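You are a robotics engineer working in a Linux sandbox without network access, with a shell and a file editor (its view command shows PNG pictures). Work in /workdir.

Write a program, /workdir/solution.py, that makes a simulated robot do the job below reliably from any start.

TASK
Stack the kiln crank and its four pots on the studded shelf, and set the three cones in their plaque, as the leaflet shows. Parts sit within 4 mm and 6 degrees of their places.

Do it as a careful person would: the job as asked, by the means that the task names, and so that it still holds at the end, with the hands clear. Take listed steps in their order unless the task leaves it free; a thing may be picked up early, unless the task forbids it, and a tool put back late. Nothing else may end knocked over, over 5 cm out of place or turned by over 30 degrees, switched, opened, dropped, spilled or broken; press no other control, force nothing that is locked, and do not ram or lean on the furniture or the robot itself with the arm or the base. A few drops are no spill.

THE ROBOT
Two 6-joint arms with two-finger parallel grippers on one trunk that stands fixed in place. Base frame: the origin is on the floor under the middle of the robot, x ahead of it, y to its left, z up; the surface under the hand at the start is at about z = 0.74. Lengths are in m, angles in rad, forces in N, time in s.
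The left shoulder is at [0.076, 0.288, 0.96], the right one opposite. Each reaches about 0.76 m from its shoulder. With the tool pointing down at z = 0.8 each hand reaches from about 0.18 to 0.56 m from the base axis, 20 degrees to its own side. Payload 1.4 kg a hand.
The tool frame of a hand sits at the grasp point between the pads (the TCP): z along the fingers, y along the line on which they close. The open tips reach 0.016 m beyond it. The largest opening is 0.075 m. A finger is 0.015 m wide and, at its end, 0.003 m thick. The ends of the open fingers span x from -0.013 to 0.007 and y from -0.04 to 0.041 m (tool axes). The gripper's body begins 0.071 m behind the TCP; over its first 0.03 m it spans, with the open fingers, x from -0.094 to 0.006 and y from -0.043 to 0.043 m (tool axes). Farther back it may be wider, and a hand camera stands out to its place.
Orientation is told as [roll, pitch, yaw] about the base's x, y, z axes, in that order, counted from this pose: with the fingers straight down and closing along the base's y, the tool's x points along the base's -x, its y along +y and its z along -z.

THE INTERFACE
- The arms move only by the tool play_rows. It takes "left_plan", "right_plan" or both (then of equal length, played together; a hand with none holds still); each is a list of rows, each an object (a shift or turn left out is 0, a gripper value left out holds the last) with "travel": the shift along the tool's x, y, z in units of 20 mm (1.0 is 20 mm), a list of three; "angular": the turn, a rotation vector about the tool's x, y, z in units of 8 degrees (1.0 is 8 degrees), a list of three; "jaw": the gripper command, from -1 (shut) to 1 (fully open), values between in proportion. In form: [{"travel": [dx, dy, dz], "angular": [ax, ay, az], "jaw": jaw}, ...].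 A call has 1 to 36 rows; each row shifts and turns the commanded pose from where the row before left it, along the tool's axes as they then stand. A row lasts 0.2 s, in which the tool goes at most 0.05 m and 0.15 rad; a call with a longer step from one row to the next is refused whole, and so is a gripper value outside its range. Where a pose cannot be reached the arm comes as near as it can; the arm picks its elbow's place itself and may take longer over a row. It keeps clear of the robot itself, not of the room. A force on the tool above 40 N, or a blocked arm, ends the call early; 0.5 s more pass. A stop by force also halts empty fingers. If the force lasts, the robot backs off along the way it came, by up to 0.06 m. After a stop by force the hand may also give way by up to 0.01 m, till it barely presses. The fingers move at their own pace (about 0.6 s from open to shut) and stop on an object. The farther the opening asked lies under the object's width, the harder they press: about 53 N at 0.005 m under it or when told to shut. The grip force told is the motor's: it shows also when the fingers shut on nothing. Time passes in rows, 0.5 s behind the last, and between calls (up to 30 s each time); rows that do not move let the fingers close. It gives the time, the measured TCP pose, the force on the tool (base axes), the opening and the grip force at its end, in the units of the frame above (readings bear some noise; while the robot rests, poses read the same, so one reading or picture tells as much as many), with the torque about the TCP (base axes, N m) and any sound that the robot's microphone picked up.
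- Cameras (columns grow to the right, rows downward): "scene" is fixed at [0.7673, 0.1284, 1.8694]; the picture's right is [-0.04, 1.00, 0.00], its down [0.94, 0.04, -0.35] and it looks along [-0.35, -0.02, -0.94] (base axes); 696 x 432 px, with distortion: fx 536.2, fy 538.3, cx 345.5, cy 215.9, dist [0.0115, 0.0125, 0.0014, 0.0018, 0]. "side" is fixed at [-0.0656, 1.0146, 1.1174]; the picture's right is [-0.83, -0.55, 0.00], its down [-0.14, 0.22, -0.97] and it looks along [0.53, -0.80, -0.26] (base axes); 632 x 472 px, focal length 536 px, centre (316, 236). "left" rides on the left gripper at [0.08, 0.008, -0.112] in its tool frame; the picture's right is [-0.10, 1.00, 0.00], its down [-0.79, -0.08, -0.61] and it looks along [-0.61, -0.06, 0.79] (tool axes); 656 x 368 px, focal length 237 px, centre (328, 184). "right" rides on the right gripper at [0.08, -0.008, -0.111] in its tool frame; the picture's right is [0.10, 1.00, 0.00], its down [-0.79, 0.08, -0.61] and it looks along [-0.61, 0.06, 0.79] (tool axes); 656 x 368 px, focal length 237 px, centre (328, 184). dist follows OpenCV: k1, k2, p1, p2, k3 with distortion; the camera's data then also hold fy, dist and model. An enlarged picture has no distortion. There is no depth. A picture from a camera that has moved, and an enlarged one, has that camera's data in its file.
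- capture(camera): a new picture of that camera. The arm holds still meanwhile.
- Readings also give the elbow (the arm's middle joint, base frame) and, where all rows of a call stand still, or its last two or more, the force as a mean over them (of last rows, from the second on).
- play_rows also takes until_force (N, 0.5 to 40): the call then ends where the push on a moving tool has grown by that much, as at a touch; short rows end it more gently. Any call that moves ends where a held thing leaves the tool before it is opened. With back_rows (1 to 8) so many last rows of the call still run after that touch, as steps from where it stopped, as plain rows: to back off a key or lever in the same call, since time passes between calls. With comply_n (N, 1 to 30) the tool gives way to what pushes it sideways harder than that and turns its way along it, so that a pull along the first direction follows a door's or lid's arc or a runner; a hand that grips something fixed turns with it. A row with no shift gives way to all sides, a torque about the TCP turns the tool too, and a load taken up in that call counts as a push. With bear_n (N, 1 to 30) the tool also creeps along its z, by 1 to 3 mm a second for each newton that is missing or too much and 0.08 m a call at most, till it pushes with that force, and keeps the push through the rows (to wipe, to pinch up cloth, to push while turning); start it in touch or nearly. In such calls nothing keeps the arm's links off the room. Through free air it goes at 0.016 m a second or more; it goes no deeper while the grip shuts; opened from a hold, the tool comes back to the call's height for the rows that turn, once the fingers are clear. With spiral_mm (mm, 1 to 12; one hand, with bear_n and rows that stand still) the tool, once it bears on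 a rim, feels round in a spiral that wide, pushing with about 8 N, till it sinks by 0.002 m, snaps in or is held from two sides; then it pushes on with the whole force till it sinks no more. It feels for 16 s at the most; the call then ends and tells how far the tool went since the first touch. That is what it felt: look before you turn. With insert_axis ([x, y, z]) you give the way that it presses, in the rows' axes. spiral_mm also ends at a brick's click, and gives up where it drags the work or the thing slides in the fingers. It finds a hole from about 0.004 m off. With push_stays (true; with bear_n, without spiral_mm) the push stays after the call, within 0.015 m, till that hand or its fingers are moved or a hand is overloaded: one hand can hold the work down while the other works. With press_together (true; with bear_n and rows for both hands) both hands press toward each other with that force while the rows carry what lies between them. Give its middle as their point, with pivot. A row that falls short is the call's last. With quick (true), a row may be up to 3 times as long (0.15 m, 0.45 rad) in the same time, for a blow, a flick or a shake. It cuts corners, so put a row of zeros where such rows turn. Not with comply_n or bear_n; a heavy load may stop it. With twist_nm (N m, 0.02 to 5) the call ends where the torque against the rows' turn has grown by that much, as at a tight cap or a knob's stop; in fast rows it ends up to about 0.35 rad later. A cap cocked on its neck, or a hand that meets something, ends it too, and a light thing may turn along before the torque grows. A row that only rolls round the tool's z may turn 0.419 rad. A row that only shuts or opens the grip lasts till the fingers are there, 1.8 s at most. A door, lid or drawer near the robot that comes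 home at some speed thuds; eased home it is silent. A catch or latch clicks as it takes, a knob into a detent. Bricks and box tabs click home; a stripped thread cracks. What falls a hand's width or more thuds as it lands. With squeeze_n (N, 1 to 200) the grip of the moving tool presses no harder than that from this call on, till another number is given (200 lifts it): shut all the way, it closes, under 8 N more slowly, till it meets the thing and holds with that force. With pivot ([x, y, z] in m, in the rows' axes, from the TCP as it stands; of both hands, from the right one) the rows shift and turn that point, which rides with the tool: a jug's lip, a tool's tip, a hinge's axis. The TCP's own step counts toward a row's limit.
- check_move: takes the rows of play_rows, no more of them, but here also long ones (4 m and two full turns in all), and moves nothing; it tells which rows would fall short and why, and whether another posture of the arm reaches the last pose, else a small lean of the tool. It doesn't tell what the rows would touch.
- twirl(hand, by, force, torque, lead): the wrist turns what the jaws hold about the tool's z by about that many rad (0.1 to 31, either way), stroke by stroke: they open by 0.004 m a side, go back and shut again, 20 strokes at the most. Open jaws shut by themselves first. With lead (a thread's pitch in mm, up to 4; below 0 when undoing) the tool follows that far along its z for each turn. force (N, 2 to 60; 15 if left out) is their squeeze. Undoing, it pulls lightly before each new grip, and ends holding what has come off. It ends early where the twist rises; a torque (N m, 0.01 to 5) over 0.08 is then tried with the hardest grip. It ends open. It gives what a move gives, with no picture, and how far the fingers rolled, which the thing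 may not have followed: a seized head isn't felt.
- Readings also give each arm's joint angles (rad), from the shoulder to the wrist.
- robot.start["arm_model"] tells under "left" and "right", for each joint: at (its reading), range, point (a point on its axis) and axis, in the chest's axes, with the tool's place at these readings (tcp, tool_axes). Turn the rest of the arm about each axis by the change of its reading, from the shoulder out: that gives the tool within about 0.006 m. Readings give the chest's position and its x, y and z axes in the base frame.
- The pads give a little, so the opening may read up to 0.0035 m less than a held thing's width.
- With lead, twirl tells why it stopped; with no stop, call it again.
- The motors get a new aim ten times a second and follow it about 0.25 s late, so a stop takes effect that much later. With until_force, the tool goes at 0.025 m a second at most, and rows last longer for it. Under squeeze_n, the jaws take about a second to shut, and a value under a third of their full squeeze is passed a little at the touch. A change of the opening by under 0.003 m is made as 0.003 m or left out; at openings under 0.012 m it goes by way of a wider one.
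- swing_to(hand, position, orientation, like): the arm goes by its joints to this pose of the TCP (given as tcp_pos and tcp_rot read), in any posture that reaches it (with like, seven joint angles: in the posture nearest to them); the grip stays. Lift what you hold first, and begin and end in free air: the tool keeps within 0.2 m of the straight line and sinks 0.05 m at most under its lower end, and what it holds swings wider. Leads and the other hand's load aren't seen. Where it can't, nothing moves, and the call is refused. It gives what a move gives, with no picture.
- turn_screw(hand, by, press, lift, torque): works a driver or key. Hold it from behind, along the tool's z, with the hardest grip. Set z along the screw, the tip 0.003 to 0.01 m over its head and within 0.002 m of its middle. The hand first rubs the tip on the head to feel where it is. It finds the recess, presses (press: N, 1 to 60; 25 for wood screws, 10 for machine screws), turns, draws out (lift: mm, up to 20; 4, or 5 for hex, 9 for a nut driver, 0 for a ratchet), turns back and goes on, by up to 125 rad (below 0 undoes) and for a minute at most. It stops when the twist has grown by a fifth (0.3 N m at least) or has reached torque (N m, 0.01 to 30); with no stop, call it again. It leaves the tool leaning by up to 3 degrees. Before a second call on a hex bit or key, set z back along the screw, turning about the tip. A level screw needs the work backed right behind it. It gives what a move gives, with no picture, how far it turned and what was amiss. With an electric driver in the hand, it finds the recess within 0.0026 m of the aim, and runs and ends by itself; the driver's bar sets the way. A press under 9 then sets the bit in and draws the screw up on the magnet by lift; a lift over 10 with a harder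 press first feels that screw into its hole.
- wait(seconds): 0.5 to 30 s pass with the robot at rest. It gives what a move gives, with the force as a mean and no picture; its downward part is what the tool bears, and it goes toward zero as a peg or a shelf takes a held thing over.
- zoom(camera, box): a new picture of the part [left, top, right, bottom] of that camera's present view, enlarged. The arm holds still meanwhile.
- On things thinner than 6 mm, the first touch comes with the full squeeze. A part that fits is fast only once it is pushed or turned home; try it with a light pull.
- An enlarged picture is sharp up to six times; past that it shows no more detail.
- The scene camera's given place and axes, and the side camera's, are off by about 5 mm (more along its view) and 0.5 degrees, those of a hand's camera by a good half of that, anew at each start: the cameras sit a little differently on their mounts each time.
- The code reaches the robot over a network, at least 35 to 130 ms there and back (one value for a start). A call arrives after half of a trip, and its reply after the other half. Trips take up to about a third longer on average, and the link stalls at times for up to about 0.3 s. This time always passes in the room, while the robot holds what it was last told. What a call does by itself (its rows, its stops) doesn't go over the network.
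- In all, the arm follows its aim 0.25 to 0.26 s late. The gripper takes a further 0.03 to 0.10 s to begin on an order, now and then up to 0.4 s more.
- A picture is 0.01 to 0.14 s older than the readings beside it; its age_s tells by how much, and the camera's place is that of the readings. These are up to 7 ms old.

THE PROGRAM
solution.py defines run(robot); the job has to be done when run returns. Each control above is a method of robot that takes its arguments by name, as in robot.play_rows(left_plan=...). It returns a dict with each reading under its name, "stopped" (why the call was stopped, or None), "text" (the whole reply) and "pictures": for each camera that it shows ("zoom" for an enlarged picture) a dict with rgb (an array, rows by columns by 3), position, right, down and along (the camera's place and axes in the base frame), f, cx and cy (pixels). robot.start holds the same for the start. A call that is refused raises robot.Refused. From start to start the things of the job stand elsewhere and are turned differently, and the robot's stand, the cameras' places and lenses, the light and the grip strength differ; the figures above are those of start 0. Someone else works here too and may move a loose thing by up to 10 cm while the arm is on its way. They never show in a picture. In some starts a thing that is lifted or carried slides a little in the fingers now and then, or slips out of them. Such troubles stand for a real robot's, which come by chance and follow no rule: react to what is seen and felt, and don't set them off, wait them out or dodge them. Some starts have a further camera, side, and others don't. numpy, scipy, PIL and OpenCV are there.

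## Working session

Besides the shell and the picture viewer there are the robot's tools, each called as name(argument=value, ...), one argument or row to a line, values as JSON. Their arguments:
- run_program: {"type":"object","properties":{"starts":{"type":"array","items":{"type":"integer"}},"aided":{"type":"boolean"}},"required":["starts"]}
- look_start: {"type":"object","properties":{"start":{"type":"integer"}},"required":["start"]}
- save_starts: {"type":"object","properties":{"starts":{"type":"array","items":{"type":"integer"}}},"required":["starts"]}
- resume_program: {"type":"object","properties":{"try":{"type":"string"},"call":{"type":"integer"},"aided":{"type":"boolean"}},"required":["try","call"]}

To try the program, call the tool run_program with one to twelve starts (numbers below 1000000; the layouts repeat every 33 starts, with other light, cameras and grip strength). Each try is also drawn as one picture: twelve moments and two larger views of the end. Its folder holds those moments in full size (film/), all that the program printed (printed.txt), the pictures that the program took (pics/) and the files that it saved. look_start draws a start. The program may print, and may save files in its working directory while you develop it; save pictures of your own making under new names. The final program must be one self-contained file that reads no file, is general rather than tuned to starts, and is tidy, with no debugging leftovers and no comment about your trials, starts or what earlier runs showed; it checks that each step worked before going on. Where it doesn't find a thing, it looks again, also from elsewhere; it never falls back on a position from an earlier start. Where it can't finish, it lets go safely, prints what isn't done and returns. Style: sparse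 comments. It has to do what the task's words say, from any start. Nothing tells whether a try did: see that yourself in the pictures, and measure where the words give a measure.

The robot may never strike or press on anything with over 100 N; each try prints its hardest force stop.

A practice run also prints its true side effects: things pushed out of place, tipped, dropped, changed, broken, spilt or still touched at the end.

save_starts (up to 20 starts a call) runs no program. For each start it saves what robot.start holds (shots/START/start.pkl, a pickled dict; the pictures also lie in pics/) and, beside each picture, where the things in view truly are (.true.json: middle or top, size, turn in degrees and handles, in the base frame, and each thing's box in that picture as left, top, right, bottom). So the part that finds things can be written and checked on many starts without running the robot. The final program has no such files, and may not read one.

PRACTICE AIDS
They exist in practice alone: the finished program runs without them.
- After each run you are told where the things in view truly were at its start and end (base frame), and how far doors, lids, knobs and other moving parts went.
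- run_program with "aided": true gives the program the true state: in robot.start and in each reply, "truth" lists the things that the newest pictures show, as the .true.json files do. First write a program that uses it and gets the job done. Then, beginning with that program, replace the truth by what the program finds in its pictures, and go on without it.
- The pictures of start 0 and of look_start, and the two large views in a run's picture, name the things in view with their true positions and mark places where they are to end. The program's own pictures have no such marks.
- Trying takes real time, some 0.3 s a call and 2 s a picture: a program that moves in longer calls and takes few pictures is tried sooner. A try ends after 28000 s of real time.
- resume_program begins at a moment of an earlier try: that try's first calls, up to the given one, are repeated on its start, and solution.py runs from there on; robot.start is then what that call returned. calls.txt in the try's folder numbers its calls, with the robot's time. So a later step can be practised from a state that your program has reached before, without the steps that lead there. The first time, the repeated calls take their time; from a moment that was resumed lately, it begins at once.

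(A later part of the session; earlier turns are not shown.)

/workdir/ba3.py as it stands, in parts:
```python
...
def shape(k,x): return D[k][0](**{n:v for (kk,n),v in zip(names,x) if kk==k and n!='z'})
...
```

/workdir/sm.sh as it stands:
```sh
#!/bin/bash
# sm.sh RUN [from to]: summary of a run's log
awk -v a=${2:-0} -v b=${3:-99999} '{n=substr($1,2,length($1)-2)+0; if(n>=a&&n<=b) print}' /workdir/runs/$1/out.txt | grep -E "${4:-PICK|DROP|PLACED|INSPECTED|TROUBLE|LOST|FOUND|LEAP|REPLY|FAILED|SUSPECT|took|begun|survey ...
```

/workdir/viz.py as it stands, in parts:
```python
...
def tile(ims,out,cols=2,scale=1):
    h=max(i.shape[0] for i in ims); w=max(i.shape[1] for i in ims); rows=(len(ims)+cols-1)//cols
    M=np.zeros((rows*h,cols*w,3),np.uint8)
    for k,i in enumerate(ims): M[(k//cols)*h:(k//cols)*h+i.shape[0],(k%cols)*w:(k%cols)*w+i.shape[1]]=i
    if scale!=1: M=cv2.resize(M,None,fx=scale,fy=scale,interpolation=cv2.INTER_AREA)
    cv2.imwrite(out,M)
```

View /workdir/runs/026_start23/film.png

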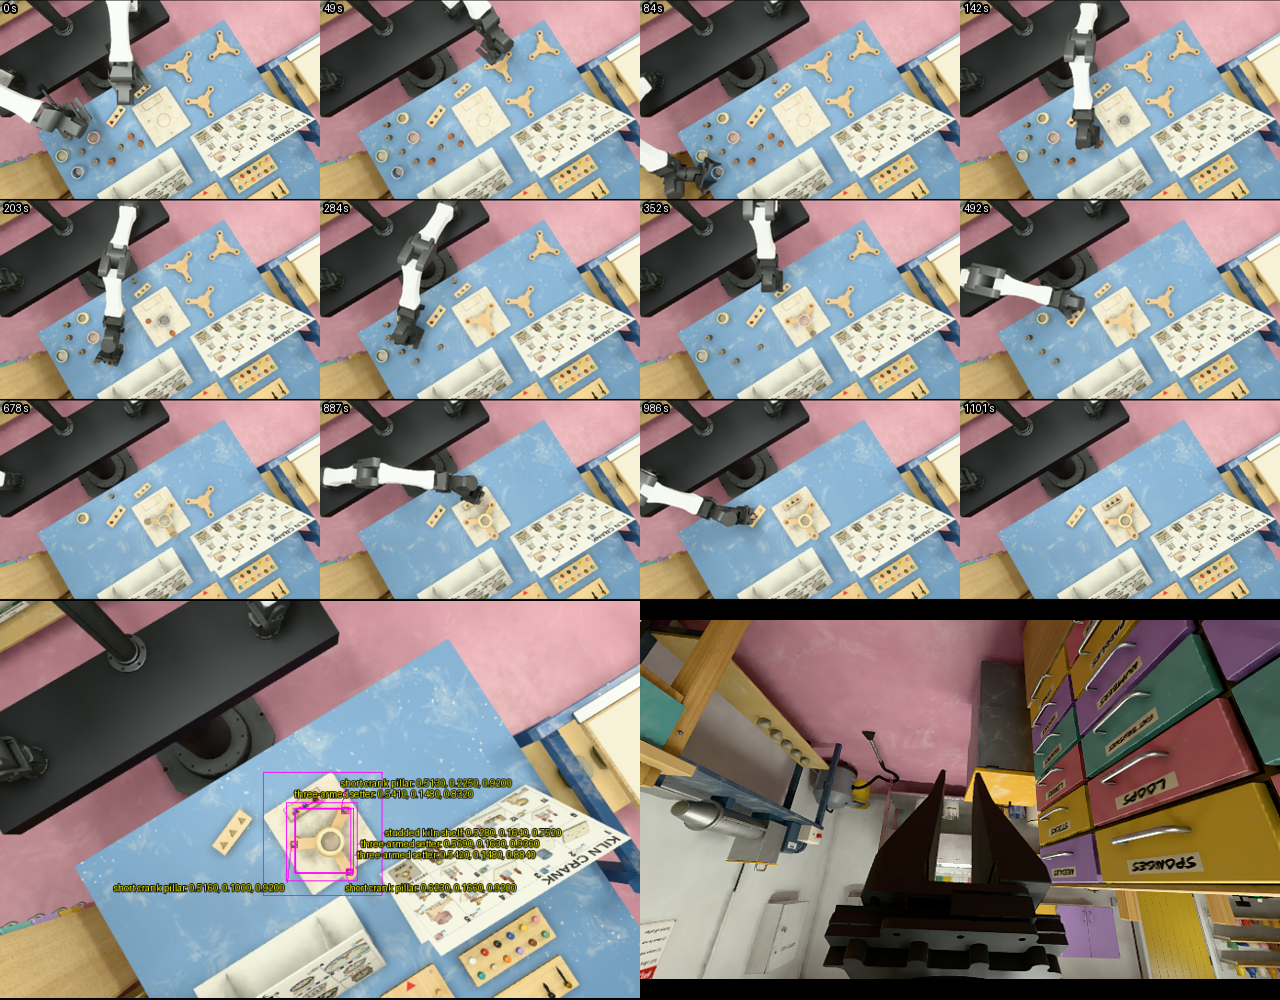

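```bash
cd /workdir && cp solution.py bak/solution_026.py && ls runs/026_start23 runs/026_start23/film && ./sm.sh 024_start14 560 1400 | cut -c1-150 | head -120
```

```text
runs/026_start23:
calls.txt
film
film.png
pics
printed.txt
solution.py

runs/026_start23/film:
00_0s.png
01_49s.png
02_84s.png
03_142s.png
04_203s.png
05_284s.png
06_352s.png
07_492s.png
08_678s.png
09_887s.png
10_986s.png
11_1101s.png
[578] PLACED short [0.1 1.1 0. ] vs shelf [61.3 -35.5 150. ] yaw -0.0 t=1616
[578] PICK short left [438.3 -205.4 740. ] -> [510.7 272.8 890. ] tilt 46 pt [0. 0. 26.] cost 0.0+0.1
[606] PLACED short [1.6 -0. 0. ] vs shelf [-62.2 -34.1 150. ] yaw 0.0 t=1680
[606] PICK setter left [407. 635.2 740. ] -> [549.2 211.7 930. ] tilt 41 pt [0. 44. 6.] cost 0.0+0.0
[637] PLACED setter [-0.5 -0.1 0. ] vs shelf [0. 0.5 190. ] yaw 0.0 t=1741
[639] INSPECTED green [-0.4 -0.3 150. ] in 2
[639] PICK yellow left [340.4 -167.2 740. ] -> [548.4 211.6 942. ] tilt 35 pt [0. 0. 23.5] cost 0.0+0.3
[642] LEAP red [2.4 3.8 0. ] [0. 0. 11.5] 0.04->0.99/21
[669] PLACED yellow [0.7 0.6 0. ] vs shelf [-0.6 1. 202. ] yaw 0.0 t=1801
[672] INSPECTED blue [0.6 1. 16. ] in 3
[675] INSPECTED pink [0.6 -0.4 98. ] in 3
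[678] INSPECTED green [-0.9 -1.5 150. ] in 3
[678] PICK plaque left [324.2 194. 740. ] -> [445.9 208. 756. ] tilt 30 pt [-14. 0. 9.] cost 0.3+7.9
[709] PLACED plaque [0.6 -1.2 0. ] vs shelf [1.1 -101.9 16. ] yaw -0.1 t=1920
[709] PICK red left [414.6 -47.3 745.1] -> [447.7 234.8 761.1] tilt 41 pt [0. -1.5 42. ] cost 0.5+0.2
[714] LEAP teal [2.3 -5.8 0. ] [0. 0. 16.8] 0.22->0.98/44
[714] LEAP purple [3.2 -5.1 0. ] [0. 0. 17.4] 0.05->0.87/50
[770] TROUBLE the red does not go home
[811] TROUBLE the red does not go home
[837] LEAP red [-3.7 2.2 -0.6] [3.5 5.9 -0.6] 0.69->0.82/178
[837] TROUBLE the red has slid in the fingers
[855] LEAP red [-0.1 -8. 0. ] [0. 0. 5.7] 0.57->0.64/72
[856] PLACED red [-28.9 -341.3 -21.1] vs shelf [313.7 -139.4 0. ] yaw 60.0 t=2393
[856] PICK red right [418.7 -106.5 740. ] -> [450.1 234.9 761.1] tilt 59 pt [0. -1.5 32. ] cost 3.1+0.4
[862] LEAP red [10.6 5.9 0. ] [0. 0. 5.4] 0.30->0.83/83
[863] TROUBLE the red has shifted
[865] PICK red right [428.2 -101.3 740. ] -> [450.1 234.9 761.1] tilt 59 pt [0. -1.5 42. ] cost 3.8+0.1
[867] LEAP teal [4. 3.5 0. ] [0. 0. 17.5] 0.40->0.90/57
[867] LEAP red [-1.8 -2.2 0. ] [0. 0. 179.2] 0.81->0.86/87
[867] LEAP red [-6.4 2.5 0. ] [0. 0. -5.] 0.86->0.97/92
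[868] TROUBLE the red has shifted
[870] PICK red left [419.7 -100.9 740. ] -> [450.1 234.9 761.1] tilt 46 pt [0. -1.5 32. ] cost 3.8+0.5
[889] look l [-0.5 0. -0.1 -1.2 -0.3 -0.3] 0.82/3024 red [2.8 -2.1 0.1 -25.1 11.7 -4.7] 0.96/135 SUSPECT [('teal', '0.13/37')] 6s
[892] look l [-0.1 -0.1 0. -0. -0. 0.1] 0.81/2908 red [2.9 -2.2 0.1 -24.5 11.1 -5.9] 0.96/143 SUSPECT [('teal', '0.14/37')] 6s
[903] look l [0.3 0.7 0.1 -0.7 -0.2 1. ] 0.78/3073 red [0. -0. 0. 0. 0. -19.4] 0.64/243 SUSPECT [('teal', '0.11/37')] 6s
[903] PLACED red [0.7 0.2 0. ] vs shelf [-26.9 -97.2 21.1] yaw -2.5 t=2530
[904] look l [0.2 0.2 0.1 -0.1 -0.1 0.6] 0.78/1250 SUSPECT [('teal', '0.13/37')] 3s
[916] PICK teal left [423.7 25.4 745.1] -> [450.9 206.6 761.1] tilt 41 pt [0. -1.5 42. ] cost 2.7+1.3
[919] LEAP teal [-3.7 0.2 0. ] [0. 0. 11.8] 0.78->0.90/53
[920] TROUBLE the teal has shifted
[922] PICK teal right [419.6 26.7 745.1] -> [450.6 206.2 761.1] tilt 65 pt [0. -1.5 42. ] cost 3.8+1.1
[938] LEAP teal [-2. -0.1 0.8] [0.1 3.5 -0.2] 0.61->0.77/221
[979] TROUBLE the teal does not go home
[1027] TROUBLE the teal does not go home
[1041] TROUBLE the stack has come apart
[1043] TROUBLE there is no place for the teal
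[1045] TROUBLE there is no place for the teal
[1047] TROUBLE there is no place for the teal
[1048] TROUBLE there is no place for the teal
[1049] TROUBLE there is no place for the teal
[1050] took 2953s
```

```bash
cd /workdir && ./sm.sh 024_start14 676 812 "." | cut -c1-165 | head -170
```

```text
[678] look l [-0.2 -0.2 -0.5 -0.2 0.1 -0.3] 0.78/2803 green [-0.5 -0.1 0. 0. 0. 0. ] 0.63/748 9s
[678] INSPECTED green [-0.9 -1.5 150. ] in 3
[678] PICK plaque left [324.2 194. 740. ] -> [445.9 208. 756. ] tilt 30 pt [-14. 0. 9.] cost 0.3+7.9
[683] look l [-0. 0.2 0.5 -1.6 0.3 0.8] 0.94/1603 plaque [0.1 -0.3 0. 0. 0. 0.2] 0.97/835 5s
[684] shift miss [0.4 -0.3 1.7] [-5.1 -5.7 -1.2] F [-1. 0.7 0.3]
[684] settle [0.4 -0.3 1.7] in 0
[685] shift miss [0.1 0.2 -0.2] [4.1 0.7 3.1] F [-0.2 0.9 1.5]
[687] look l [0. -0.1 0. 0.1 0.1 0.2] 0.92/1446 plaque [0.1 -0.1 0. 0. 0. -0.1] 0.93/886 6s
[688] shift miss [-0.7 1.3 0.1] [-2.3 0.5 1.7] F [0.5 0.8 1.4]
[689] shift miss [0.2 1.6 -1.1] [4.1 2.2 4.4] F [-0.4 2. 0.8]
[690] shift miss [-0.4 1.7 0.6] [-1. -0.6 3.6] F [0.3 0. 0.9]
[691] shift miss [0.2 0.8 0.2] [0.5 2.7 -0. ] F [0.4 -0.4 -0.2]
[691] settle [0.2 0.8 0.2] in 4
[692] grip 29.6 45.7
[693] shift miss [-0.4 -0. -0. ] [0. 1. -1.1] F [0. 0.2 -1.3]
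[695] look l [0.5 0.3 0.3 -0.7 0.5 0.7] 0.94/1503 plaque [-0.3 -0.4 -0.2 -1.6 -2.3 1.6] 0.94/670 5s
[699] look l [-1.1 -0.2 0.5 -1.5 -2.4 0.3] 0.83/2445 plaque [0. 0.7 0.2 9.9 1.7 2.3] 0.87/674 4s
[700] shift miss [0.9 -0.2 -0.4] [-6.6 -2.4 -3.7] F [-0.6 -0.1 -0.5]
[702] look l [-0.5 0.1 0.2 -0.4 -0.9 -0.1] 0.82/2061 plaque [-0. 0.6 -0. 6.9 1.7 1.4] 0.88/672 4s
[703] shift miss [0. -0.6 0.4] [-4.2 -0.1 -2.1] F [-1.5 -1.1 -0.2]
[703] settle [-0. -0.7 0.5] in 1
[704] shift miss [-0.4 0.7 -0.2] [7.3 1. -0.6] F [-0.8 -0.4 0.1]
[705] shift miss [-0.4 0.3 -1.2] [5.2 0.2 0.5] F [-0.2 0.7 0.3]
[705] release at [446.4 207.5 756. ] force [-0.2 0.7 0.3]
[706] jump [-0.1 0. -0. ]
[707] shift miss [-0.2 0.1 0. ] [1.7 -1.2 3.2] F [0.7 0.4 -0.4]
[709] look l [-0.2 -0.6 0.3 -0.6 -0.7 -0.5] 0.85/2612 plaque [0.1 -0.7 0. 0. 0. 0.1] 0.92/832 4s
[709] PLACED plaque [0.6 -1.2 0. ] vs shelf [1.1 -101.9 16. ] yaw -0.1 t=1920
[709] PICK red left [414.6 -47.3 745.1] -> [447.7 234.8 761.1] tilt 41 pt [0. -1.5 42. ] cost 0.5+0.2
[714] LEAP teal [2.3 -5.8 0. ] [0. 0. 16.8] 0.22->0.98/44
[714] LEAP purple [3.2 -5.1 0. ] [0. 0. 17.4] 0.05->0.87/50
[715] look l [0.5 0.9 -0.6 1.3 0.1 0.7] 0.81/2354 red [1.4 -1.5 0. 0. 0. 2.9] 0.54/238 11s
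[716] shift miss [-0.4 -2. 2.2] [-4.4 -5.6 -1. ] F [1.6 -1.6 -0.2]
[717] shift miss [-2.3 0.8 -2.1] [3.3 1. -1. ] F [2. -3.3 -1.1]
[718] shift miss [-0.6 -0.6 1.5] [0.5 -0.1 -3.4] F [0.7 -1.4 -0.6]
[718] settle [-0.6 -0.6 1.5] in 2
[719] shift miss [-0.6 -1.1 1. ] [-0.3 -0.2 -0.4] F [3.5 -4.7 0.2]
[721] look l [0. 0.6 -1.1 3.6 0.5 -1. ] 0.78/2356 red [1. 0.2 0. 0. 0. 2.3] 0.57/244 10s
[722] shift miss [-0.1 -0.2 -0. ] [-4. -1.5 2.2] F [-0.5 0.9 -0.6]
[722] settle [-0.1 -0.2 -0. ] in 1
[723] grip 8.0 42.1
[724] shift miss [0.4 0.5 0.8] [0.9 -0.7 -0.1] F [0.4 0.8 -1. ]
[726] look l [0.7 -0.7 0.4 -1.1 -1.1 1.7] 0.84/2123 red [0.2 0.5 -0.4 3.9 1.3 -14.3] 0.76/187 9s
[730] look l [-0.3 -0.3 -0.2 -1.7 -1.3 1.6] 0.83/3116 red [0. 0.2 -0.3 0.8 -0.3 -10.7] 0.76/149 6s
[731] shift miss [0.5 0.8 0.1] [2.9 1.9 -4.5] F [1.9 -0.2 -0.1]
[733] look l [-0.4 -0.1 -0.4 0.2 1.1 -0.2] 0.82/2937 red [-0.5 0.4 -0.4 -1.6 1.7 -12.4] 0.77/171 5s
[734] shift miss [1.1 -0.2 1. ] [-3.3 2.5 -2. ] F [0.3 0. 1.5]
[735] shift miss [1.1 -0.4 0.8] [-4. -0.7 -2.6] F [-0.2 0. -1.4]
[736] shift miss [-0.2 -0.2 -0.1] [-4.5 1.3 4.7] F [-2.6 0.1 0.6]
[736] settle [-0.3 -0.4 -0.1] in 3
[737] shift miss [-2. 0.9 -4.2] [0.6 6. 6.3] F [0.7 -0.7 0.8]
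[738] shift miss [-0.9 1.4 -1.1] [3.2 3.4 -1.3] F [2.8 -0.2 -1.2]
[740] look l [-0.1 0.8 -0. -0.5 0.2 1.6] 0.81/2968 red [-0.3 0.1 -0.3 -6.1 3.6 -12.1] 0.73/165 7s
[741] shift miss [0.8 -1.9 0.8] [-0.1 -2.7 -0.4] F [2.9 -0.4 -0.9]
[742] shift miss [-0.2 -0.7 0. ] [0.4 -1. 1.4] F [-0.3 1.5 -1.8]
[742] settle [-0.1 -0.7 0. ] in 2
[743] shift miss [-3.1 0.3 -4.1] [2.2 15.9 1.6] F [0.3 0.6 1.3]
[744] shift miss [-0.8 0.2 -1.5] [0.9 2.6 -1.6] F [0.4 -0.1 -0.9]
[746] look l [-0. -0.3 0.1 -0.4 -0.5 -0.2] 0.82/3005 red [0.2 -0.3 -0.3 -9.6 4.7 -12.8] 0.77/161 7s
[747] shift miss [0.4 0.9 0. ] [3.1 -4.1 0.7] F [-0.8 0.1 1.3]
[748] shift miss [0.4 -0.1 0.5] [-0.9 -0.8 0.4] F [1.5 0.4 -0.6]
[748] settle [0.4 -0.1 0.5] in 2
[749] shift miss [-3.4 0.8 -4.6] [2.4 19.3 -0.3] F [-1.4 0.9 4.4]
[750] shift miss [0.1 2.8 0.4] [1.6 5.1 10. ] F [-0.4 -0.2 -2.4]
[752] look l [-0.5 0.6 -0.3 -0.3 1.3 0.4] 0.82/2984 red [-1. 0.4 -0.4 -10.5 7.7 -11.6] 0.75/182 5s
[753] shift miss [-0.4 -0.5 -0.4] [-4.3 0.5 0.2] F [-0.5 0.4 1. ]
[754] shift miss [1.1 -0.7 0.9] [0.9 -0.9 1.2] F [0. 0. -0.3]
[755] shift miss [-0.3 -0.5 -0.2] [3.7 1. -0.4] F [-2.6 0.5 0. ]
[755] settle [-0.3 -0.4 -0.3] in 3
[756] shift miss [-3.2 0.5 -3.9] [3.5 10.8 -0.9] F [0.8 0.1 2.2]
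[757] shift miss [-0.4 0.9 -0.7] [1.4 3.8 -0.5] F [0.8 -1.2 -0.6]
[759] look l [-0.2 -0.7 0. 0.3 -0.1 -0.6] 0.81/2980 red [0.1 -0.4 -0.3 -14.5 7.5 -13.2] 0.76/168 5s
[760] shift miss [0.7 1. 1.1] [2.1 -2.9 0.6] F [1.2 -0.7 0.4]
[761] shift miss [0.8 -0.2 0.7] [-5.5 -5.9 0.5] F [0.6 0.1 -0.7]
[762] shift miss [0.1 -0.4 -0.5] [-5. -2.7 -1.1] F [0.8 -0.5 0.5]
[762] settle [0.3 -0.6 -0.5] in 3
[763] shift miss [-3. 0.5 -4.1] [0.9 16.7 0. ] F [-0.9 0.2 3.1]
[764] shift miss [-1.5 -2.3 -0.6] [0.9 5.6 -1.4] F [0. 0.1 -0.1]
[766] look l [0. -0.1 0.2 -0.1 -0.5 -0.1] 0.82/2993 red [0.2 -0.5 -0.3 -14.7 7.6 -11. ] 0.70/167 4s
[767] shift miss [0.2 -0.7 0.3] [-0.4 0.2 -4.3] F [0.4 -0.1 0.4]
[768] shift miss [-0.7 -0.4 -0.6] [-1.7 -1.6 0.3] F [0.7 -0.9 -0.8]
[769] shift miss [-0.5 -0.4 -0.5] [-2. -1.5 0.8] F [-0.3 0.9 -0.2]
[769] settle [-0.4 -0.5 -0.4] in 3
[770] shift miss [-4. 0.7 -4.4] [4.6 17. 1.4] F [-0.4 -0.1 2.1]
[770] TROUBLE the red does not go home
[772] shift miss [0.4 0.5 1.5] [3.5 1.3 -0.5] F [-0.1 -0.2 -2.7]
[775] look l [-0.1 -0.4 -0. -0.5 -0.1 -0.1] 0.82/3113 red [0. -0.5 -0.3 -15.2 8.3 -11.4] 0.76/155 6s
[776] shift miss [-0.7 0.3 0.5] [1.2 -4.1 -0.4] F [0.2 0.2 -0.3]
[778] look l [-0.1 0.1 -0.2 -0.1 0.2 0.4] 0.81/2952 red [-0.7 -0.1 -0.3 -18.1 11.1 -12. ] 0.76/179 6s
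[779] shift miss [0.4 -1.4 0.4] [-0.9 3.8 -2.1] F [0.3 0.8 0.3]
[780] shift miss [0.6 -0.8 0.7] [-1.3 2.3 -0.6] F [-0.1 0.8 -0.7]
[781] shift miss [0. 0.2 -0. ] [-0.9 1.8 0.2] F [-0.7 -0.6 -0.6]
[781] settle [-0.1 0.2 -0. ] in 3
[782] shift miss [-3.5 0.3 -4. ] [1.1 16.8 -0.7] F [-3. -0.5 1.4]
[783] shift miss [-0.3 1.4 -1.4] [0.8 4.5 1.5] F [0.6 0.3 -3.2]
[785] look l [-0.1 0.5 -0. -0.1 -0. 0.7] 0.82/2998 red [0. -0.5 -0.3 -15.9 8.8 -12.4] 0.74/168 5s
[786] shift miss [-0.1 0.4 0.7] [2.1 -6.6 -0.9] F [-0.9 0.3 0.9]
[786] settle [0.2 0.5 0.8] in 1
[787] shift miss [-2.9 0.8 -4.1] [3.4 12.1 1.9] F [-0.8 1.3 4.2]
[788] shift miss [-1.1 -1.2 -1.6] [-1.7 5.3 -2.6] F [-3.2 0.2 0.3]
[790] look l [-0.1 0.1 0.4 -0.4 -0.6 0.2] 0.81/2998 red [0.1 -0.5 -0.3 -16.2 8.7 -11.4] 0.74/166 5s
[791] shift miss [0.4 -0.6 0.8] [0.4 -4.6 0.7] F [0.3 1.3 -0.1]
[792] shift miss [0.2 -0.5 0.6] [0.8 -2.1 0.6] F [0.7 0.1 -0.9]
[792] settle [0.2 -0.5 0.6] in 2
[793] shift miss [-4. 0.5 -4.9] [2.9 17.4 1.1] F [-0.8 -0.9 2.1]
[794] shift miss [-1.5 0.4 -1.5] [-1. 12.1 3.2] F [0.4 0.2 -2. ]
[796] look l [-0. -0.3 -0.2 0.6 0.3 -0.3] 0.82/3001 red [-0.1 -0.5 -0.3 -18.1 10.7 -11.1] 0.74/169 4s
[797] shift miss [0.4 -0.1 -0. ] [2. -2.6 -0.9] F [0.7 0.3 0.7]
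[797] settle [0.5 -0. -0. ] in 1
[798] shift miss [-2.2 0.3 -4.2] [3.2 12. -1.4] F [-0.7 0.3 3.3]
[799] shift miss [-0.7 0.7 0.1] [1.5 1.8 1.4] F [0. 0. -1.]
[801] look l [-0.2 -0.3 0.1 -0.4 -0.1 -0.3] 0.82/2968 red [-0.4 -0.2 -0.4 -16.5 9.9 -11.8] 0.79/178 5s
[802] shift miss [1.8 0.5 1.4] [-2.2 -7. 3.8] F [0.2 0. 1.4]
[803] shift miss [-0.6 0.4 -0.5] [0.1 3.2 -1.5] F [3.2 0.3 -1.4]
[804] shift miss [0.1 0.4 -0.5] [-1.8 0.9 1.6] F [2.1 0.3 0.6]
[804] settle [0. 0.3 -0.5] in 3
[805] shift miss [-3.4 0.7 -4.3] [4.1 15.6 2.3] F [-2.5 -0.2 2.7]
[806] shift miss [-0.7 -2.1 -0.1] [2.6 2.9 -5.7] F [-1.6 0.2 0.2]
[808] look l [0. 0.1 0.1 -0.2 -0.5 0.3] 0.81/2981 red [0.6 -0.8 -0.2 -16.1 8.2 -11.7] 0.73/162 5s
[809] shift miss [0.4 -0.4 0.8] [-2.1 -2.4 0.9] F [0.7 0.8 1.8]
[810] shift miss [0.2 0.2 0.7] [-2.2 -1.6 1.1] F [-0.7 -0.7 -0.6]
[810] settle [0.2 0.1 0.7] in 2
[811] shift miss [-3.9 1.2 -4.8] [4. 16.8 3.5] F [-0.5 -0.7 1.2]
[811] TROUBLE the red does not go home
```

```bash
cd /workdir && cat src/vision.py; cat pics.py viz.py
```

```text
from shapes import *
import copy


def lookup(image, uv):
    """Bilinear values of an image at an array of pixel places."""
    flat = uv.reshape(-1, 2).astype(np.float32)
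    count = len(flat)
    if count == 0:
        return np.zeros(uv.shape[:-1] + image.shape[2:], np.float32)
    flat = np.vstack([flat, np.zeros((-count % 1024, 2), np.float32)]).reshape(-1, 1024, 2)
    out = cv2.remap(image, flat, None, cv2.INTER_LINEAR, borderMode=cv2.BORDER_REPLICATE)
    return out.reshape((-1,) + image.shape[2:])[:count].reshape(uv.shape[:-1] + image.shape[2:])


class Eye:
    """A camera pose; R holds the picture's right, down and along as columns."""

    def __init__(self, p, R):
        self.p, self.R = np.array(p, float), np.array(R, float)


def eye_of(picture):
    u, _, vt = np.linalg.svd(np.c_[picture['right'], picture['down'], picture['along']])
    return Eye(picture['position'], u @ vt)


def lens_of(picture):
    """Focal length, centre and size, in pixels."""
    return float(picture['f']), np.array([picture['cx'], picture['cy']]), np.array(picture['rgb'].shape[1::-1])


class View:
    """One undistorted picture, taken from an eye."""

    def __init__(self, picture, eye, table=None):
        self.eye, self.f, self.table = eye, float(picture['f']), table
        self.centre = np.array([picture['cx'], picture['cy']]) - 0.5
        self.rgb = np.ascontiguousarray(picture['rgb'][:, :, :3]).astype(np.float32)
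        self.size = np.array(self.rgb.shape[1::-1])
        self.lab = cv2.cvtColor(cv2.GaussianBlur(self.rgb, (0, 0), 0.8) / 255, cv2.COLOR_RGB2Lab)
        self.maps = {}

    def pixels(self, c):
        scale = self.f / np.maximum(c[..., 2], 1e-3)
        return np.stack([self.centre[k] + scale * c[..., k] for k in (0, 1)], -1)

    def project(self, pts):
        return self.pixels((np.asarray(pts) - self.eye.p) @ self.eye.R)

    def inside(self, uv, border=3):
        u, v, (right, bottom) = uv[..., 0], uv[..., 1], self.size - 1 - border
        return (u > border) & (v > border) & (u < right) & (v < bottom)

    def around(self, pts, border):
        """The part of the picture that shows these points, or None."""
        uv = self.project(pts)
        x0, y0 = np.clip(uv.min(0) - border, 0, self.size).astype(int)
        x1, y1 = np.clip(uv.max(0) + border, 0, self.size).astype(int)
        if min(x1 - x0, y1 - y0) < 12:
            return None
        part = copy.copy(self)
        part.lab, tint = (np.ascontiguousarray(a[y0:y1, x0:x1]) for a in (self.lab, self.tint()))
        part.centre, part.size, part.maps = self.centre - [x0, y0], np.array([x1 - x0, y1 - y0]), {'tint': tint}
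        return part

    def ratios(self):
        c = np.log(cv2.GaussianBlur(self.rgb, (0, 0), 0.8) + 12)
        return np.dstack([c[..., 0] - c[..., 1], c[..., 2] - c[..., 1], c[..., 1]])

    def table_tint(self):
        if self.table is None:
            self.table, some = np.float32([-0.28, 0.17, 5.1]), self.ratios()[::4, ::4].reshape(-1, 3)
            for reach in (0.16, 0.08):
                near = some[(np.abs(some - self.table) < [reach, reach, 0.6]).all(1)]
                self.table = np.median(near, 0) if len(near) > 0.02 * len(some) else self.table
        return self.table

    def tint(self):
        """Log colour ratios and brightness, against the table's."""
        if 'tint' not in self.maps:
            self.maps['tint'] = self.ratios() - self.table_tint()
        return self.maps['tint']

    def edge_map(self, spread):
        """Edge strength in eight directions, stacked downward and smeared by some pixels."""
        spread = max(1, int(round(spread)))
        if spread not in self.maps:
            gx, gy = (cv2.Sobel(self.lab, cv2.CV_32F, *d, scale=0.125) for d in ((1, 0), (0, 1)))
            xx, yy, xy = (np.einsum('ijk,ijk->ij', a, b) for a, b in ((gx, gx), (gy, gy), (gx, gy)))
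            size, norm = (xx + yy) / (xx + yy + 9), np.hypot(2 * xy, xx - yy) + 1e-6
            cos, sin = (xx - yy) / norm / 2, xy / norm
            disc = cv2.getStructuringElement(cv2.MORPH_ELLIPSE, (2 * (spread // 2) + 1,) * 2)
            layers = [np.square(0.5 + cos * math.cos(a) + sin * math.sin(a)) for a in np.arange(8) * math.pi / 4]
            layers = np.array([cv2.GaussianBlur(cv2.dilate(size * a * a * a, disc), (0, 0), 0.6 * spread) for a in layers], np.float32)
            self.maps[spread] = np.vstack(layers - 0.7 * layers.mean(0))
        return self.maps[spread]


def hidden(eye, pts, blockers):
    """Which points lie behind a body; the gripper's solids count a little larger than they are."""
    out = np.zeros(len(pts), bool)
    for b in blockers:
        e, local = b.local(eye.p), b.local(pts)
        grow = 0.001 if b.kind == 'gripper' else -0.00025
        for solid in b.shape.solids:
            out |= solid.hides(e, local, grow)
    return out


class Trace:
    """The edge samples of one body that one view should show."""

    def __init__(self, view, body, blockers, gap=4.0):
        self.view, self.body = view, body
        rows = body.shape.contours(body.local(view.eye.p))
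        self.pts, self.tan, self.ink = rows[:, :3], rows[:, 3:6], rows[:, 6]
        self.pts += np.clip(TABLE + PAINT - body.at(self.pts)[:, 2:], 0, PAINT) * body.R[2]
        uv, _, depth, stretch = self.image()
        walked = np.floor(np.cumsum(np.minimum(stretch * STEP / gap, 1)))
        self.keep(view.inside(uv) & (depth > 0.06) & (np.diff(walked, prepend=-1) > 0))
        if len(self.pts):
            self.keep(~hidden(view.eye, body.at(self.pts), [body] + [b for b in blockers if b is not body]))

    def keep(self, mask):
        self.pts, self.tan, self.ink = self.pts[mask], self.tan[mask], self.ink[mask]

    def image(self):
        """Pixels, edge normals, depths and pixels per metre along the edge."""
        v = self.view
        c = (self.body.at(self.pts) - v.eye.p) @ v.eye.R
        t = self.tan @ self.body.R.T @ v.eye.R
        z = np.maximum(c[:, 2:], 1e-3)
        d = v.f * (t[:, :2] - c[:, :2] * t[:, 2:] / z) / z
        stretch = np.linalg.norm(d, axis=1) + 1e-9
        return v.pixels(c), np.c_[-d[:, 1], d[:, 0]] / stretch[:, None], c[:, 2], stretch

    def match(self, reach):
        """Looks along each normal for the best edge (or ink line) within reach pixels."""
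        uv, n, depth, _ = self.image()
        reach = int(math.ceil(reach))
        t = np.arange(-reach - 1, reach + 2.0)
        side = np.array([-1.5, 0, 1.5])[None, None, :, None] * np.c_[n[:, 1], -n[:, 0]][:, None, None]
        line = uv[:, None, None] + t[None, :, None, None] * n[:, None, None] + side
        half = np.where(self.ink > 0, self.ink * self.view.f / depth * 0.5 + 1.5, 0.75)
        off = half[:, None, None, None] * n[:, None, None]
        a, b = (lookup(self.view.lab, line + s * off).mean(2) for s in (1, -1))
        g = np.linalg.norm(a - b, axis=2) / 1.5
        inked = self.ink > 0
        if inked.any():
            mid = lookup(self.view.lab, line[inked]).mean(2)
            g[inked] = np.maximum((a[inked] + b[inked])[..., 0] / 2 - mid[..., 0], 0) / 2
        lo, mid, hi = g[:, :-2], g[:, 1:-1], g[:, 2:]
        worth = (mid >= lo) * (mid > hi) * mid / (mid + 4) * np.exp(-(t[1:-1] / reach) ** 2 * 1.2)
        k = worth.argmax(1)
        lo, mid, hi, worth = (x[np.arange(len(k)), k] for x in (lo, mid, hi, worth))
        shift = t[1:-1][k] + np.clip(0.5 * (lo - hi) / np.minimum(lo - 2 * mid + hi, -1e-6), -0.5, 0.5)
        self.found, self.normal = uv + shift[:, None] * n, n
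        self.weight = (worth > 0) * mid ** 2 / (mid ** 2 + 4)

    def misses(self):
        return ((self.found - self.view.project(self.body.at(self.pts))) * self.normal).sum(1)

    def slopes(self, about):
        """Change of each sample along its normal, in pixels, for a shift of the body and a turn about a point."""
        v, world = self.view, self.body.at(self.pts)
        c = (world - v.eye.p) @ v.eye.R
        g = np.c_[self.normal, -(self.normal * c[:, :2]).sum(1) / c[:, 2]] * (v.f / c[:, 2:]) @ v.eye.R.T
        return np.c_[g, np.cross(world - about, g)], c[:, 2]


def doubt_of(shift=0.0, lift=0.0, lean=0.0, turn=0.0):
    return np.array([shift, shift, lift, lean, lean, turn])


def spread_of(doubt):
    """A square root of a pose covariance, with a column for each freedom."""
    return np.diag(doubt)[:, doubt > 0]


class Fit:
    """Moves an eye and some loose bodies, each within its spread, till their edges lie on the pictures' edges."""

    def __init__(self, views, bodies, loose, eye_spread, blockers=(), riders=(), gap=4.0):
        self.views, self.bodies, self.eye, self.gap = views, list(bodies), views[0].eye, gap
        self.blockers, self.riders = list(bodies) + list(blockers), list(riders)
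        self.slots, count = {}, 0
        for thing, spread in {self.eye: eye_spread, **loose}.items():
            self.slots[thing] = (slice(count, count + spread.shape[1]), spread)
            count += spread.shape[1]
        self.x = np.zeros(count)
        self.home = {t: (t.p.copy(), t.R.copy()) for t in list(self.slots) + self.riders}
        self.trace()

    def trace(self):
        traces = (Trace(v, b, self.blockers, self.gap) for v in self.views for b in self.bodies)
        self.traces = [t for t in traces if len(t.pts)]

    def twist(self, thing):
        if thing not in self.slots:
            return np.zeros(6)
        part, spread = self.slots[thing]
        return spread @ self.x[part]

    def place(self):
        for thing, (p, R) in self.home.items():
            d = self.twist(thing)
            thing.p, thing.R = p + d[:3], exp(d[3:]) @ R
        p, R = self.home[self.eye]
        turn = self.eye.R @ R.T
        for b in self.riders:
            b.p, b.R = self.eye.p + turn @ (b.p - p), turn @ b.R

    def undo(self):
        self.x[:] = 0
        self.place()

    def scores(self, thing, twists, spread):
        """How well the edges would lie after each of many twists of the eye or of one body."""
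        chosen = [b for b in self.bodies if b not in self.riders] if thing is self.eye else [thing]
        turns, score, count = Rotation.from_rotvec(twists[:, 3:]).as_matrix(), np.zeros(len(twists)), 1e-6
        traces = [t for t in self.traces if t.body in chosen]
        skip = 1 + sum(len(t.pts) for t in traces) * len(twists) // 3000000
        if thing is self.eye:
            M = (turns @ self.eye.R).swapaxes(1, 2)
            M = np.dstack([M, -M @ twists[:, :3, None]])
        else:
            M = np.dstack([self.eye.R.T @ turns, (thing.p - self.eye.p + twists[:, :3]) @ self.eye.R])
        for t in traces:
            v, n, pts = t.view, t.image()[1][::skip], t.body.at(t.pts[::skip]) - thing.p
            pts = np.c_[pts, np.ones(len(pts))].T.astype(np.float32)
            x, y, z = (M[:, k].astype(np.float32) @ pts for k in range(3))
            z = v.f / np.maximum(z, 1e-3)
            x, y = x * z + float(v.centre[0]), y * z + float(v.centre[1])
            x[(y < 1) | (y > int(v.size[1]) - 2)] = -9
            y += (np.round(np.arctan2(n[:, 1], n[:, 0]) * 8 / math.pi) % 8 * v.size[1]).astype(np.float32)
            score += cv2.remap(v.edge_map(spread * (v.f / self.views[0].f) ** 0.8), x, y, cv2.INTER_LINEAR).sum(1)
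            count += len(n)
        return score / count

    def sweep(self, thing, twists, spread):
        """Takes the likeliest of many twists."""
        part, factor = self.slots[thing]
        steps = twists @ np.linalg.pinv(factor).T
        self.x[part] += steps[np.argmax(self.scores(thing, twists, spread) - 0.002 * ((steps + self.x[part]) ** 2).sum(1))]
        self.place()
        self.trace()

    def anchor(self, body, p, R):
        """Counts a body's spread from another pose than the one it has."""
        part, spread = self.slots[body]
        self.home[body], self.x[part] = (p, R), np.linalg.pinv(spread) @ np.r_[body.p - p, log(body.R @ R.T)]

    def leap(self, body, twists, gain=0.08, spread=None):
        """Moves a body beyond its spread by the best of some twists, if it fits clearly better there."""
        d = twists[self.scores(body, twists, 2).argmax()]
        if spread is None and np.abs(d / doubt_of(0.002, 0.002, 0.07, 0.07)).max() < 1:
            return False
        x, (p, R), slot, (before, samples) = self.x.copy(), self.home[body], self.slots[body], self.support([body])
        d, self.x[slot[0]] = d + self.twist(body), 0
        self.home[body], self.slots[body] = (p + d[:3], exp(d[3:]) @ R), slot if spread is None else (slot[0], spread)
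        share, count = self.again((5, 3, 2)).support([body])
        if share >= max(before + gain, 0.5) and count >= 20 and share * count > 0.9 * before * samples:
            return True
        self.x, self.home[body], self.slots[body] = x, (p, R), slot
        self.again((3, 2))
        return False

    def again(self, reaches):
        self.place()
        self.trace()
        return self.settle(reaches)

    def without(self, bodies):
        """Settles anew with no regard to some bodies."""
        everything = self.bodies, self.blockers
        self.bodies, self.blockers = ([b for b in some if b not in bodies] for some in everything)
        self.again((5, 3, 2))
        self.bodies, self.blockers = everything
        self.trace()

    def settle(self, reaches=(6, 4, 3, 2)):
        self.info = np.eye(len(self.x))
        for i, reach in enumerate(reaches):
            if i == len(reaches) - 2:
                self.trace()
            for t in self.traces:
                t.match(reach)
            for cut in (1.0, 0.6, 0.4):
                self.info, pull = np.eye(len(self.x)), -self.x
                for t in self.traces:
                    J = np.zeros((len(t.pts), len(self.x)))
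                    slopes, depth = t.slopes(self.eye.p)
                    if t.body not in self.riders:
                        part, spread = self.slots[self.eye]
                        J[:, part] = -slopes @ spread
                    if t.body in self.slots:
                        part, spread = self.slots[t.body]
                        J[:, part] = t.slopes(t.body.p)[0] @ spread
                    r = t.misses()
                    w = t.weight / (1 + (r / (cut * reach)) ** 2) ** 2 / (1.5 + (0.0005 * t.view.f / depth) ** 2)
                    self.info += J.T @ (w[:, None] * J)
                    pull = pull + J.T @ (w * r)
                self.x = self.x + np.linalg.solve(self.info, pull)
                self.place()
        return self

    def covariance(self, thing):
        part, spread = self.slots[thing]
        return spread @ np.linalg.inv(self.info)[part, part] @ spread.T

    def support(self, bodies=None):
        """The share of the edge samples that lie on a clear edge, and their number."""
        good, count = 0.0, 0
        for t in self.traces:
            if bodies is None or t.body in bodies:
                t.match(3)
                slack = 0.9 + 0.0002 * t.view.f / t.image()[2]
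                good += (t.weight * (np.abs(t.misses()) < slack)).sum()
                count += len(t.pts)
        return good / max(count, 1), count


def grid(*axes):
    """All combinations of six (half range, step) pairs, as twists."""
    ticks = [np.arange(-round(a[0] / a[1]), round(a[0] / a[1]) + 1) * a[1] if a else np.zeros(1) for a in axes]
    return np.stack(np.meshgrid(*ticks, indexing='ij'), -1).reshape(-1, len(axes))
# pics.py RUN out cols scale n1 n2 ...: montage of the logged pictures of these calls
import sys,glob; from dev import read_log; import cv2,numpy as np
from viz import tile
run,out,cols,scale=sys.argv[1:5]; want=list(map(int,sys.argv[5:])); ims={}
for i,(n,kw,r) in enumerate(read_log(glob.glob('runs/%s*/log.pkl'%run)[0],want)):
    if i in want and n!='start':
        for p in r['pictures'].values():
            im=np.ascontiguousarray(p['rgb'][:,:,2::-1]); cv2.putText(im,str(i),(4,18),0,0.6,(0,255,255),2); ims[i]=im
    if i>=max(want): break
tile([ims[i] for i in want if i in ims],out,int(cols),float(scale))
import sys; sys.path.insert(0,'/workdir/src')
from vision import *
def draw(view,traces,k=2,extra=None):
    im=cv2.resize(view.rgb[:,:,::-1].clip(0,255).astype('u1'),None,fx=k,fy=k,interpolation=cv2.INTER_CUBIC)
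    for t in traces:
        if t.view is not view: continue
        t.match(3); uv=t.image()[0]; ok=(np.abs(t.misses())<1.2)&(t.weight>0.4)
        for (u,v),o in zip((uv+0.5)*k-0.5,ok): cv2.circle(im,(int(round(u*8)),int(round(v*8))),6,(0,255,0) if o else (0,0,255),-1,cv2.LINE_AA,3)
    return im
def tile(ims,out,cols=2,scale=1):
    h=max(i.shape[0] for i in ims); w=max(i.shape[1] for i in ims); rows=(len(ims)+cols-1)//cols
    M=np.zeros((rows*h,cols*w,3),np.uint8)
    for k,i in enumerate(ims): M[(k//cols)*h:(k//cols)*h+i.shape[0],(k%cols)*w:(k%cols)*w+i.shape[1]]=i
    if scale!=1: M=cv2.resize(M,None,fx=scale,fy=scale,interpolation=cv2.INTER_AREA)
    cv2.imwrite(out,M)
```

```bash
cd /workdir && python pics.py 024_start14 tmp/a.png 3 0.8 714 715 720 721 725 726 733 740 808 && python pics.py 024_start14 tmp/b.png 2 1 733 740 746 808
```

```text
(no output)
```

View /workdir/tmp/a.png

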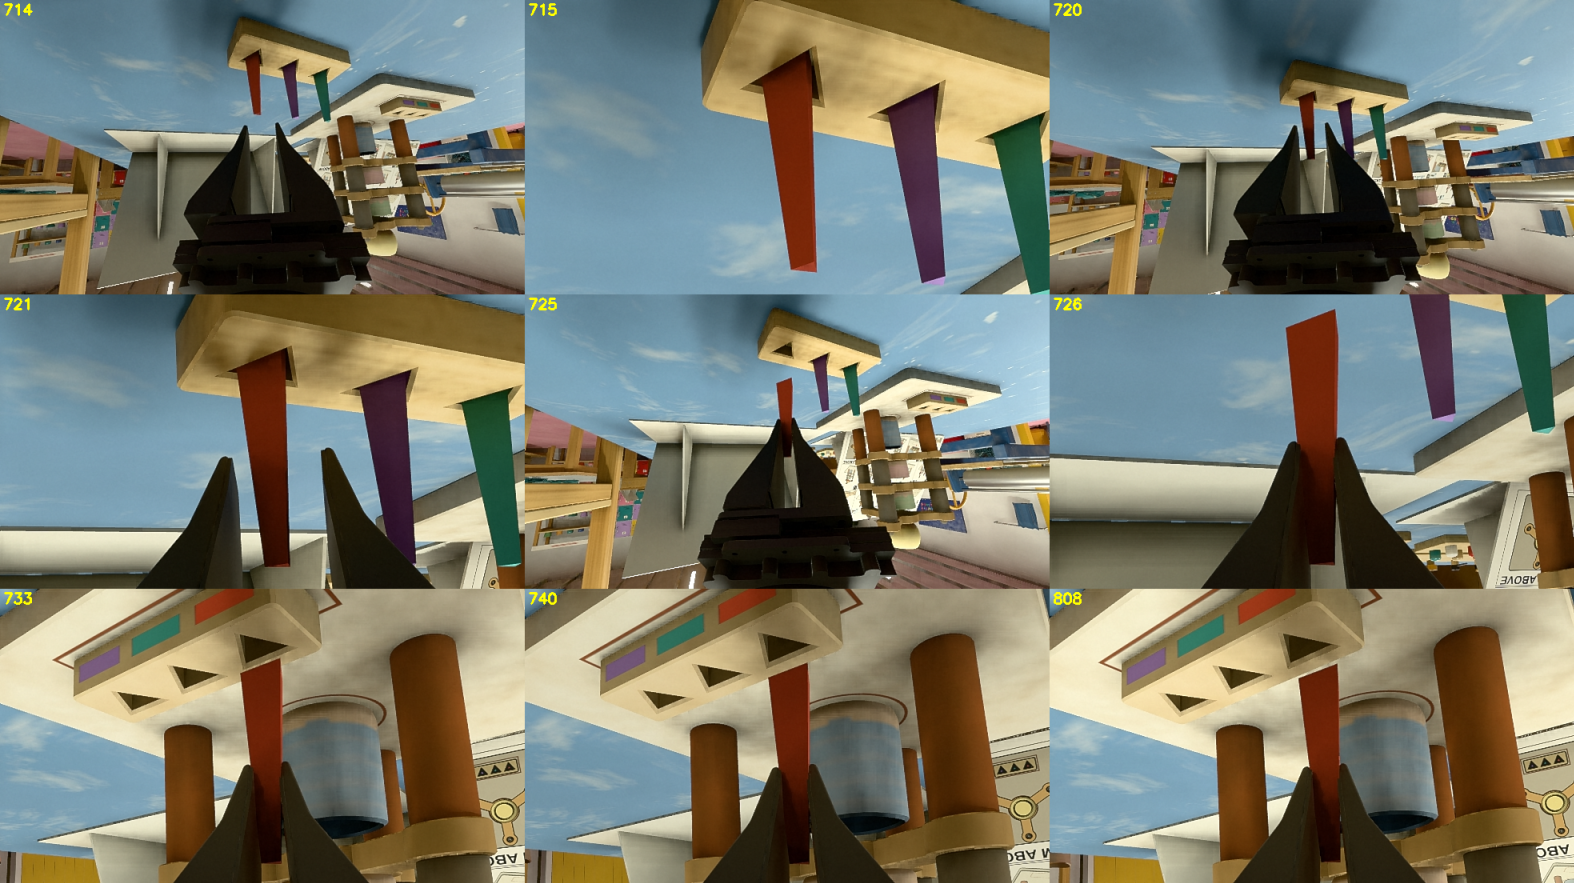

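```bash
cd /workdir && python dev.py 024_start14 709 734 -v | grep -v shift | cut -c1-170; python - <<'E'
import cv2,numpy as np
from viz import tile
ims=[cv2.imread('tmp/v%d.png'%n) for n in (715,721,726,733)]
tile([i[:,i.shape[1]//2:] for i in ims],'tmp/a.png',2,0.9)
E
```

```text
[709] PICK red left [414.6 -47.3 745.1] -> [447.7 234.8 761.1] tilt 41 pt [ 0.  -1.5 42. ] cost 0.5+0.2
[714]   LEAP teal [ 2.3 -5.8  0. ] [ 0.   0.  16.8] 0.22->0.98/44
[714]   LEAP purple [ 3.2 -5.1  0. ] [ 0.   0.  17.4] 0.05->0.87/50
[715]   look l [ 0.5  0.9 -0.6  1.3  0.1  0.7] 0.81/2354  red [ 1.4 -1.5  0.   0.   0.   2.9] 0.54/238  6s
[718]   settle [-0.6 -0.6  1.5] in 2
[721]   look l [ 0.   0.6 -1.1  3.6  0.5 -1. ] 0.78/2356  red [1.  0.2 0.  0.  0.  2.3] 0.57/244  5s
[722]   settle [-0.1 -0.2 -0. ] in 1
[723]   grip 8.0 42.1
[726]   look l [ 0.7 -0.7  0.4 -1.1 -1.1  1.7] 0.84/2123  red [  0.2   0.5  -0.4   3.9   1.3 -14.3] 0.76/187  5s
[730]   look l [-0.3 -0.3 -0.2 -1.7 -1.3  1.6] 0.83/3116  red [  0.    0.2  -0.3   0.8  -0.3 -10.7] 0.76/149  3s
[733]   look l [-0.4 -0.1 -0.4  0.2  1.1 -0.2] 0.82/2937  red [ -0.5   0.4  -0.4  -1.6   1.7 -12.4] 0.77/171  2s
[735] END of replay play_rows play_rows
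```

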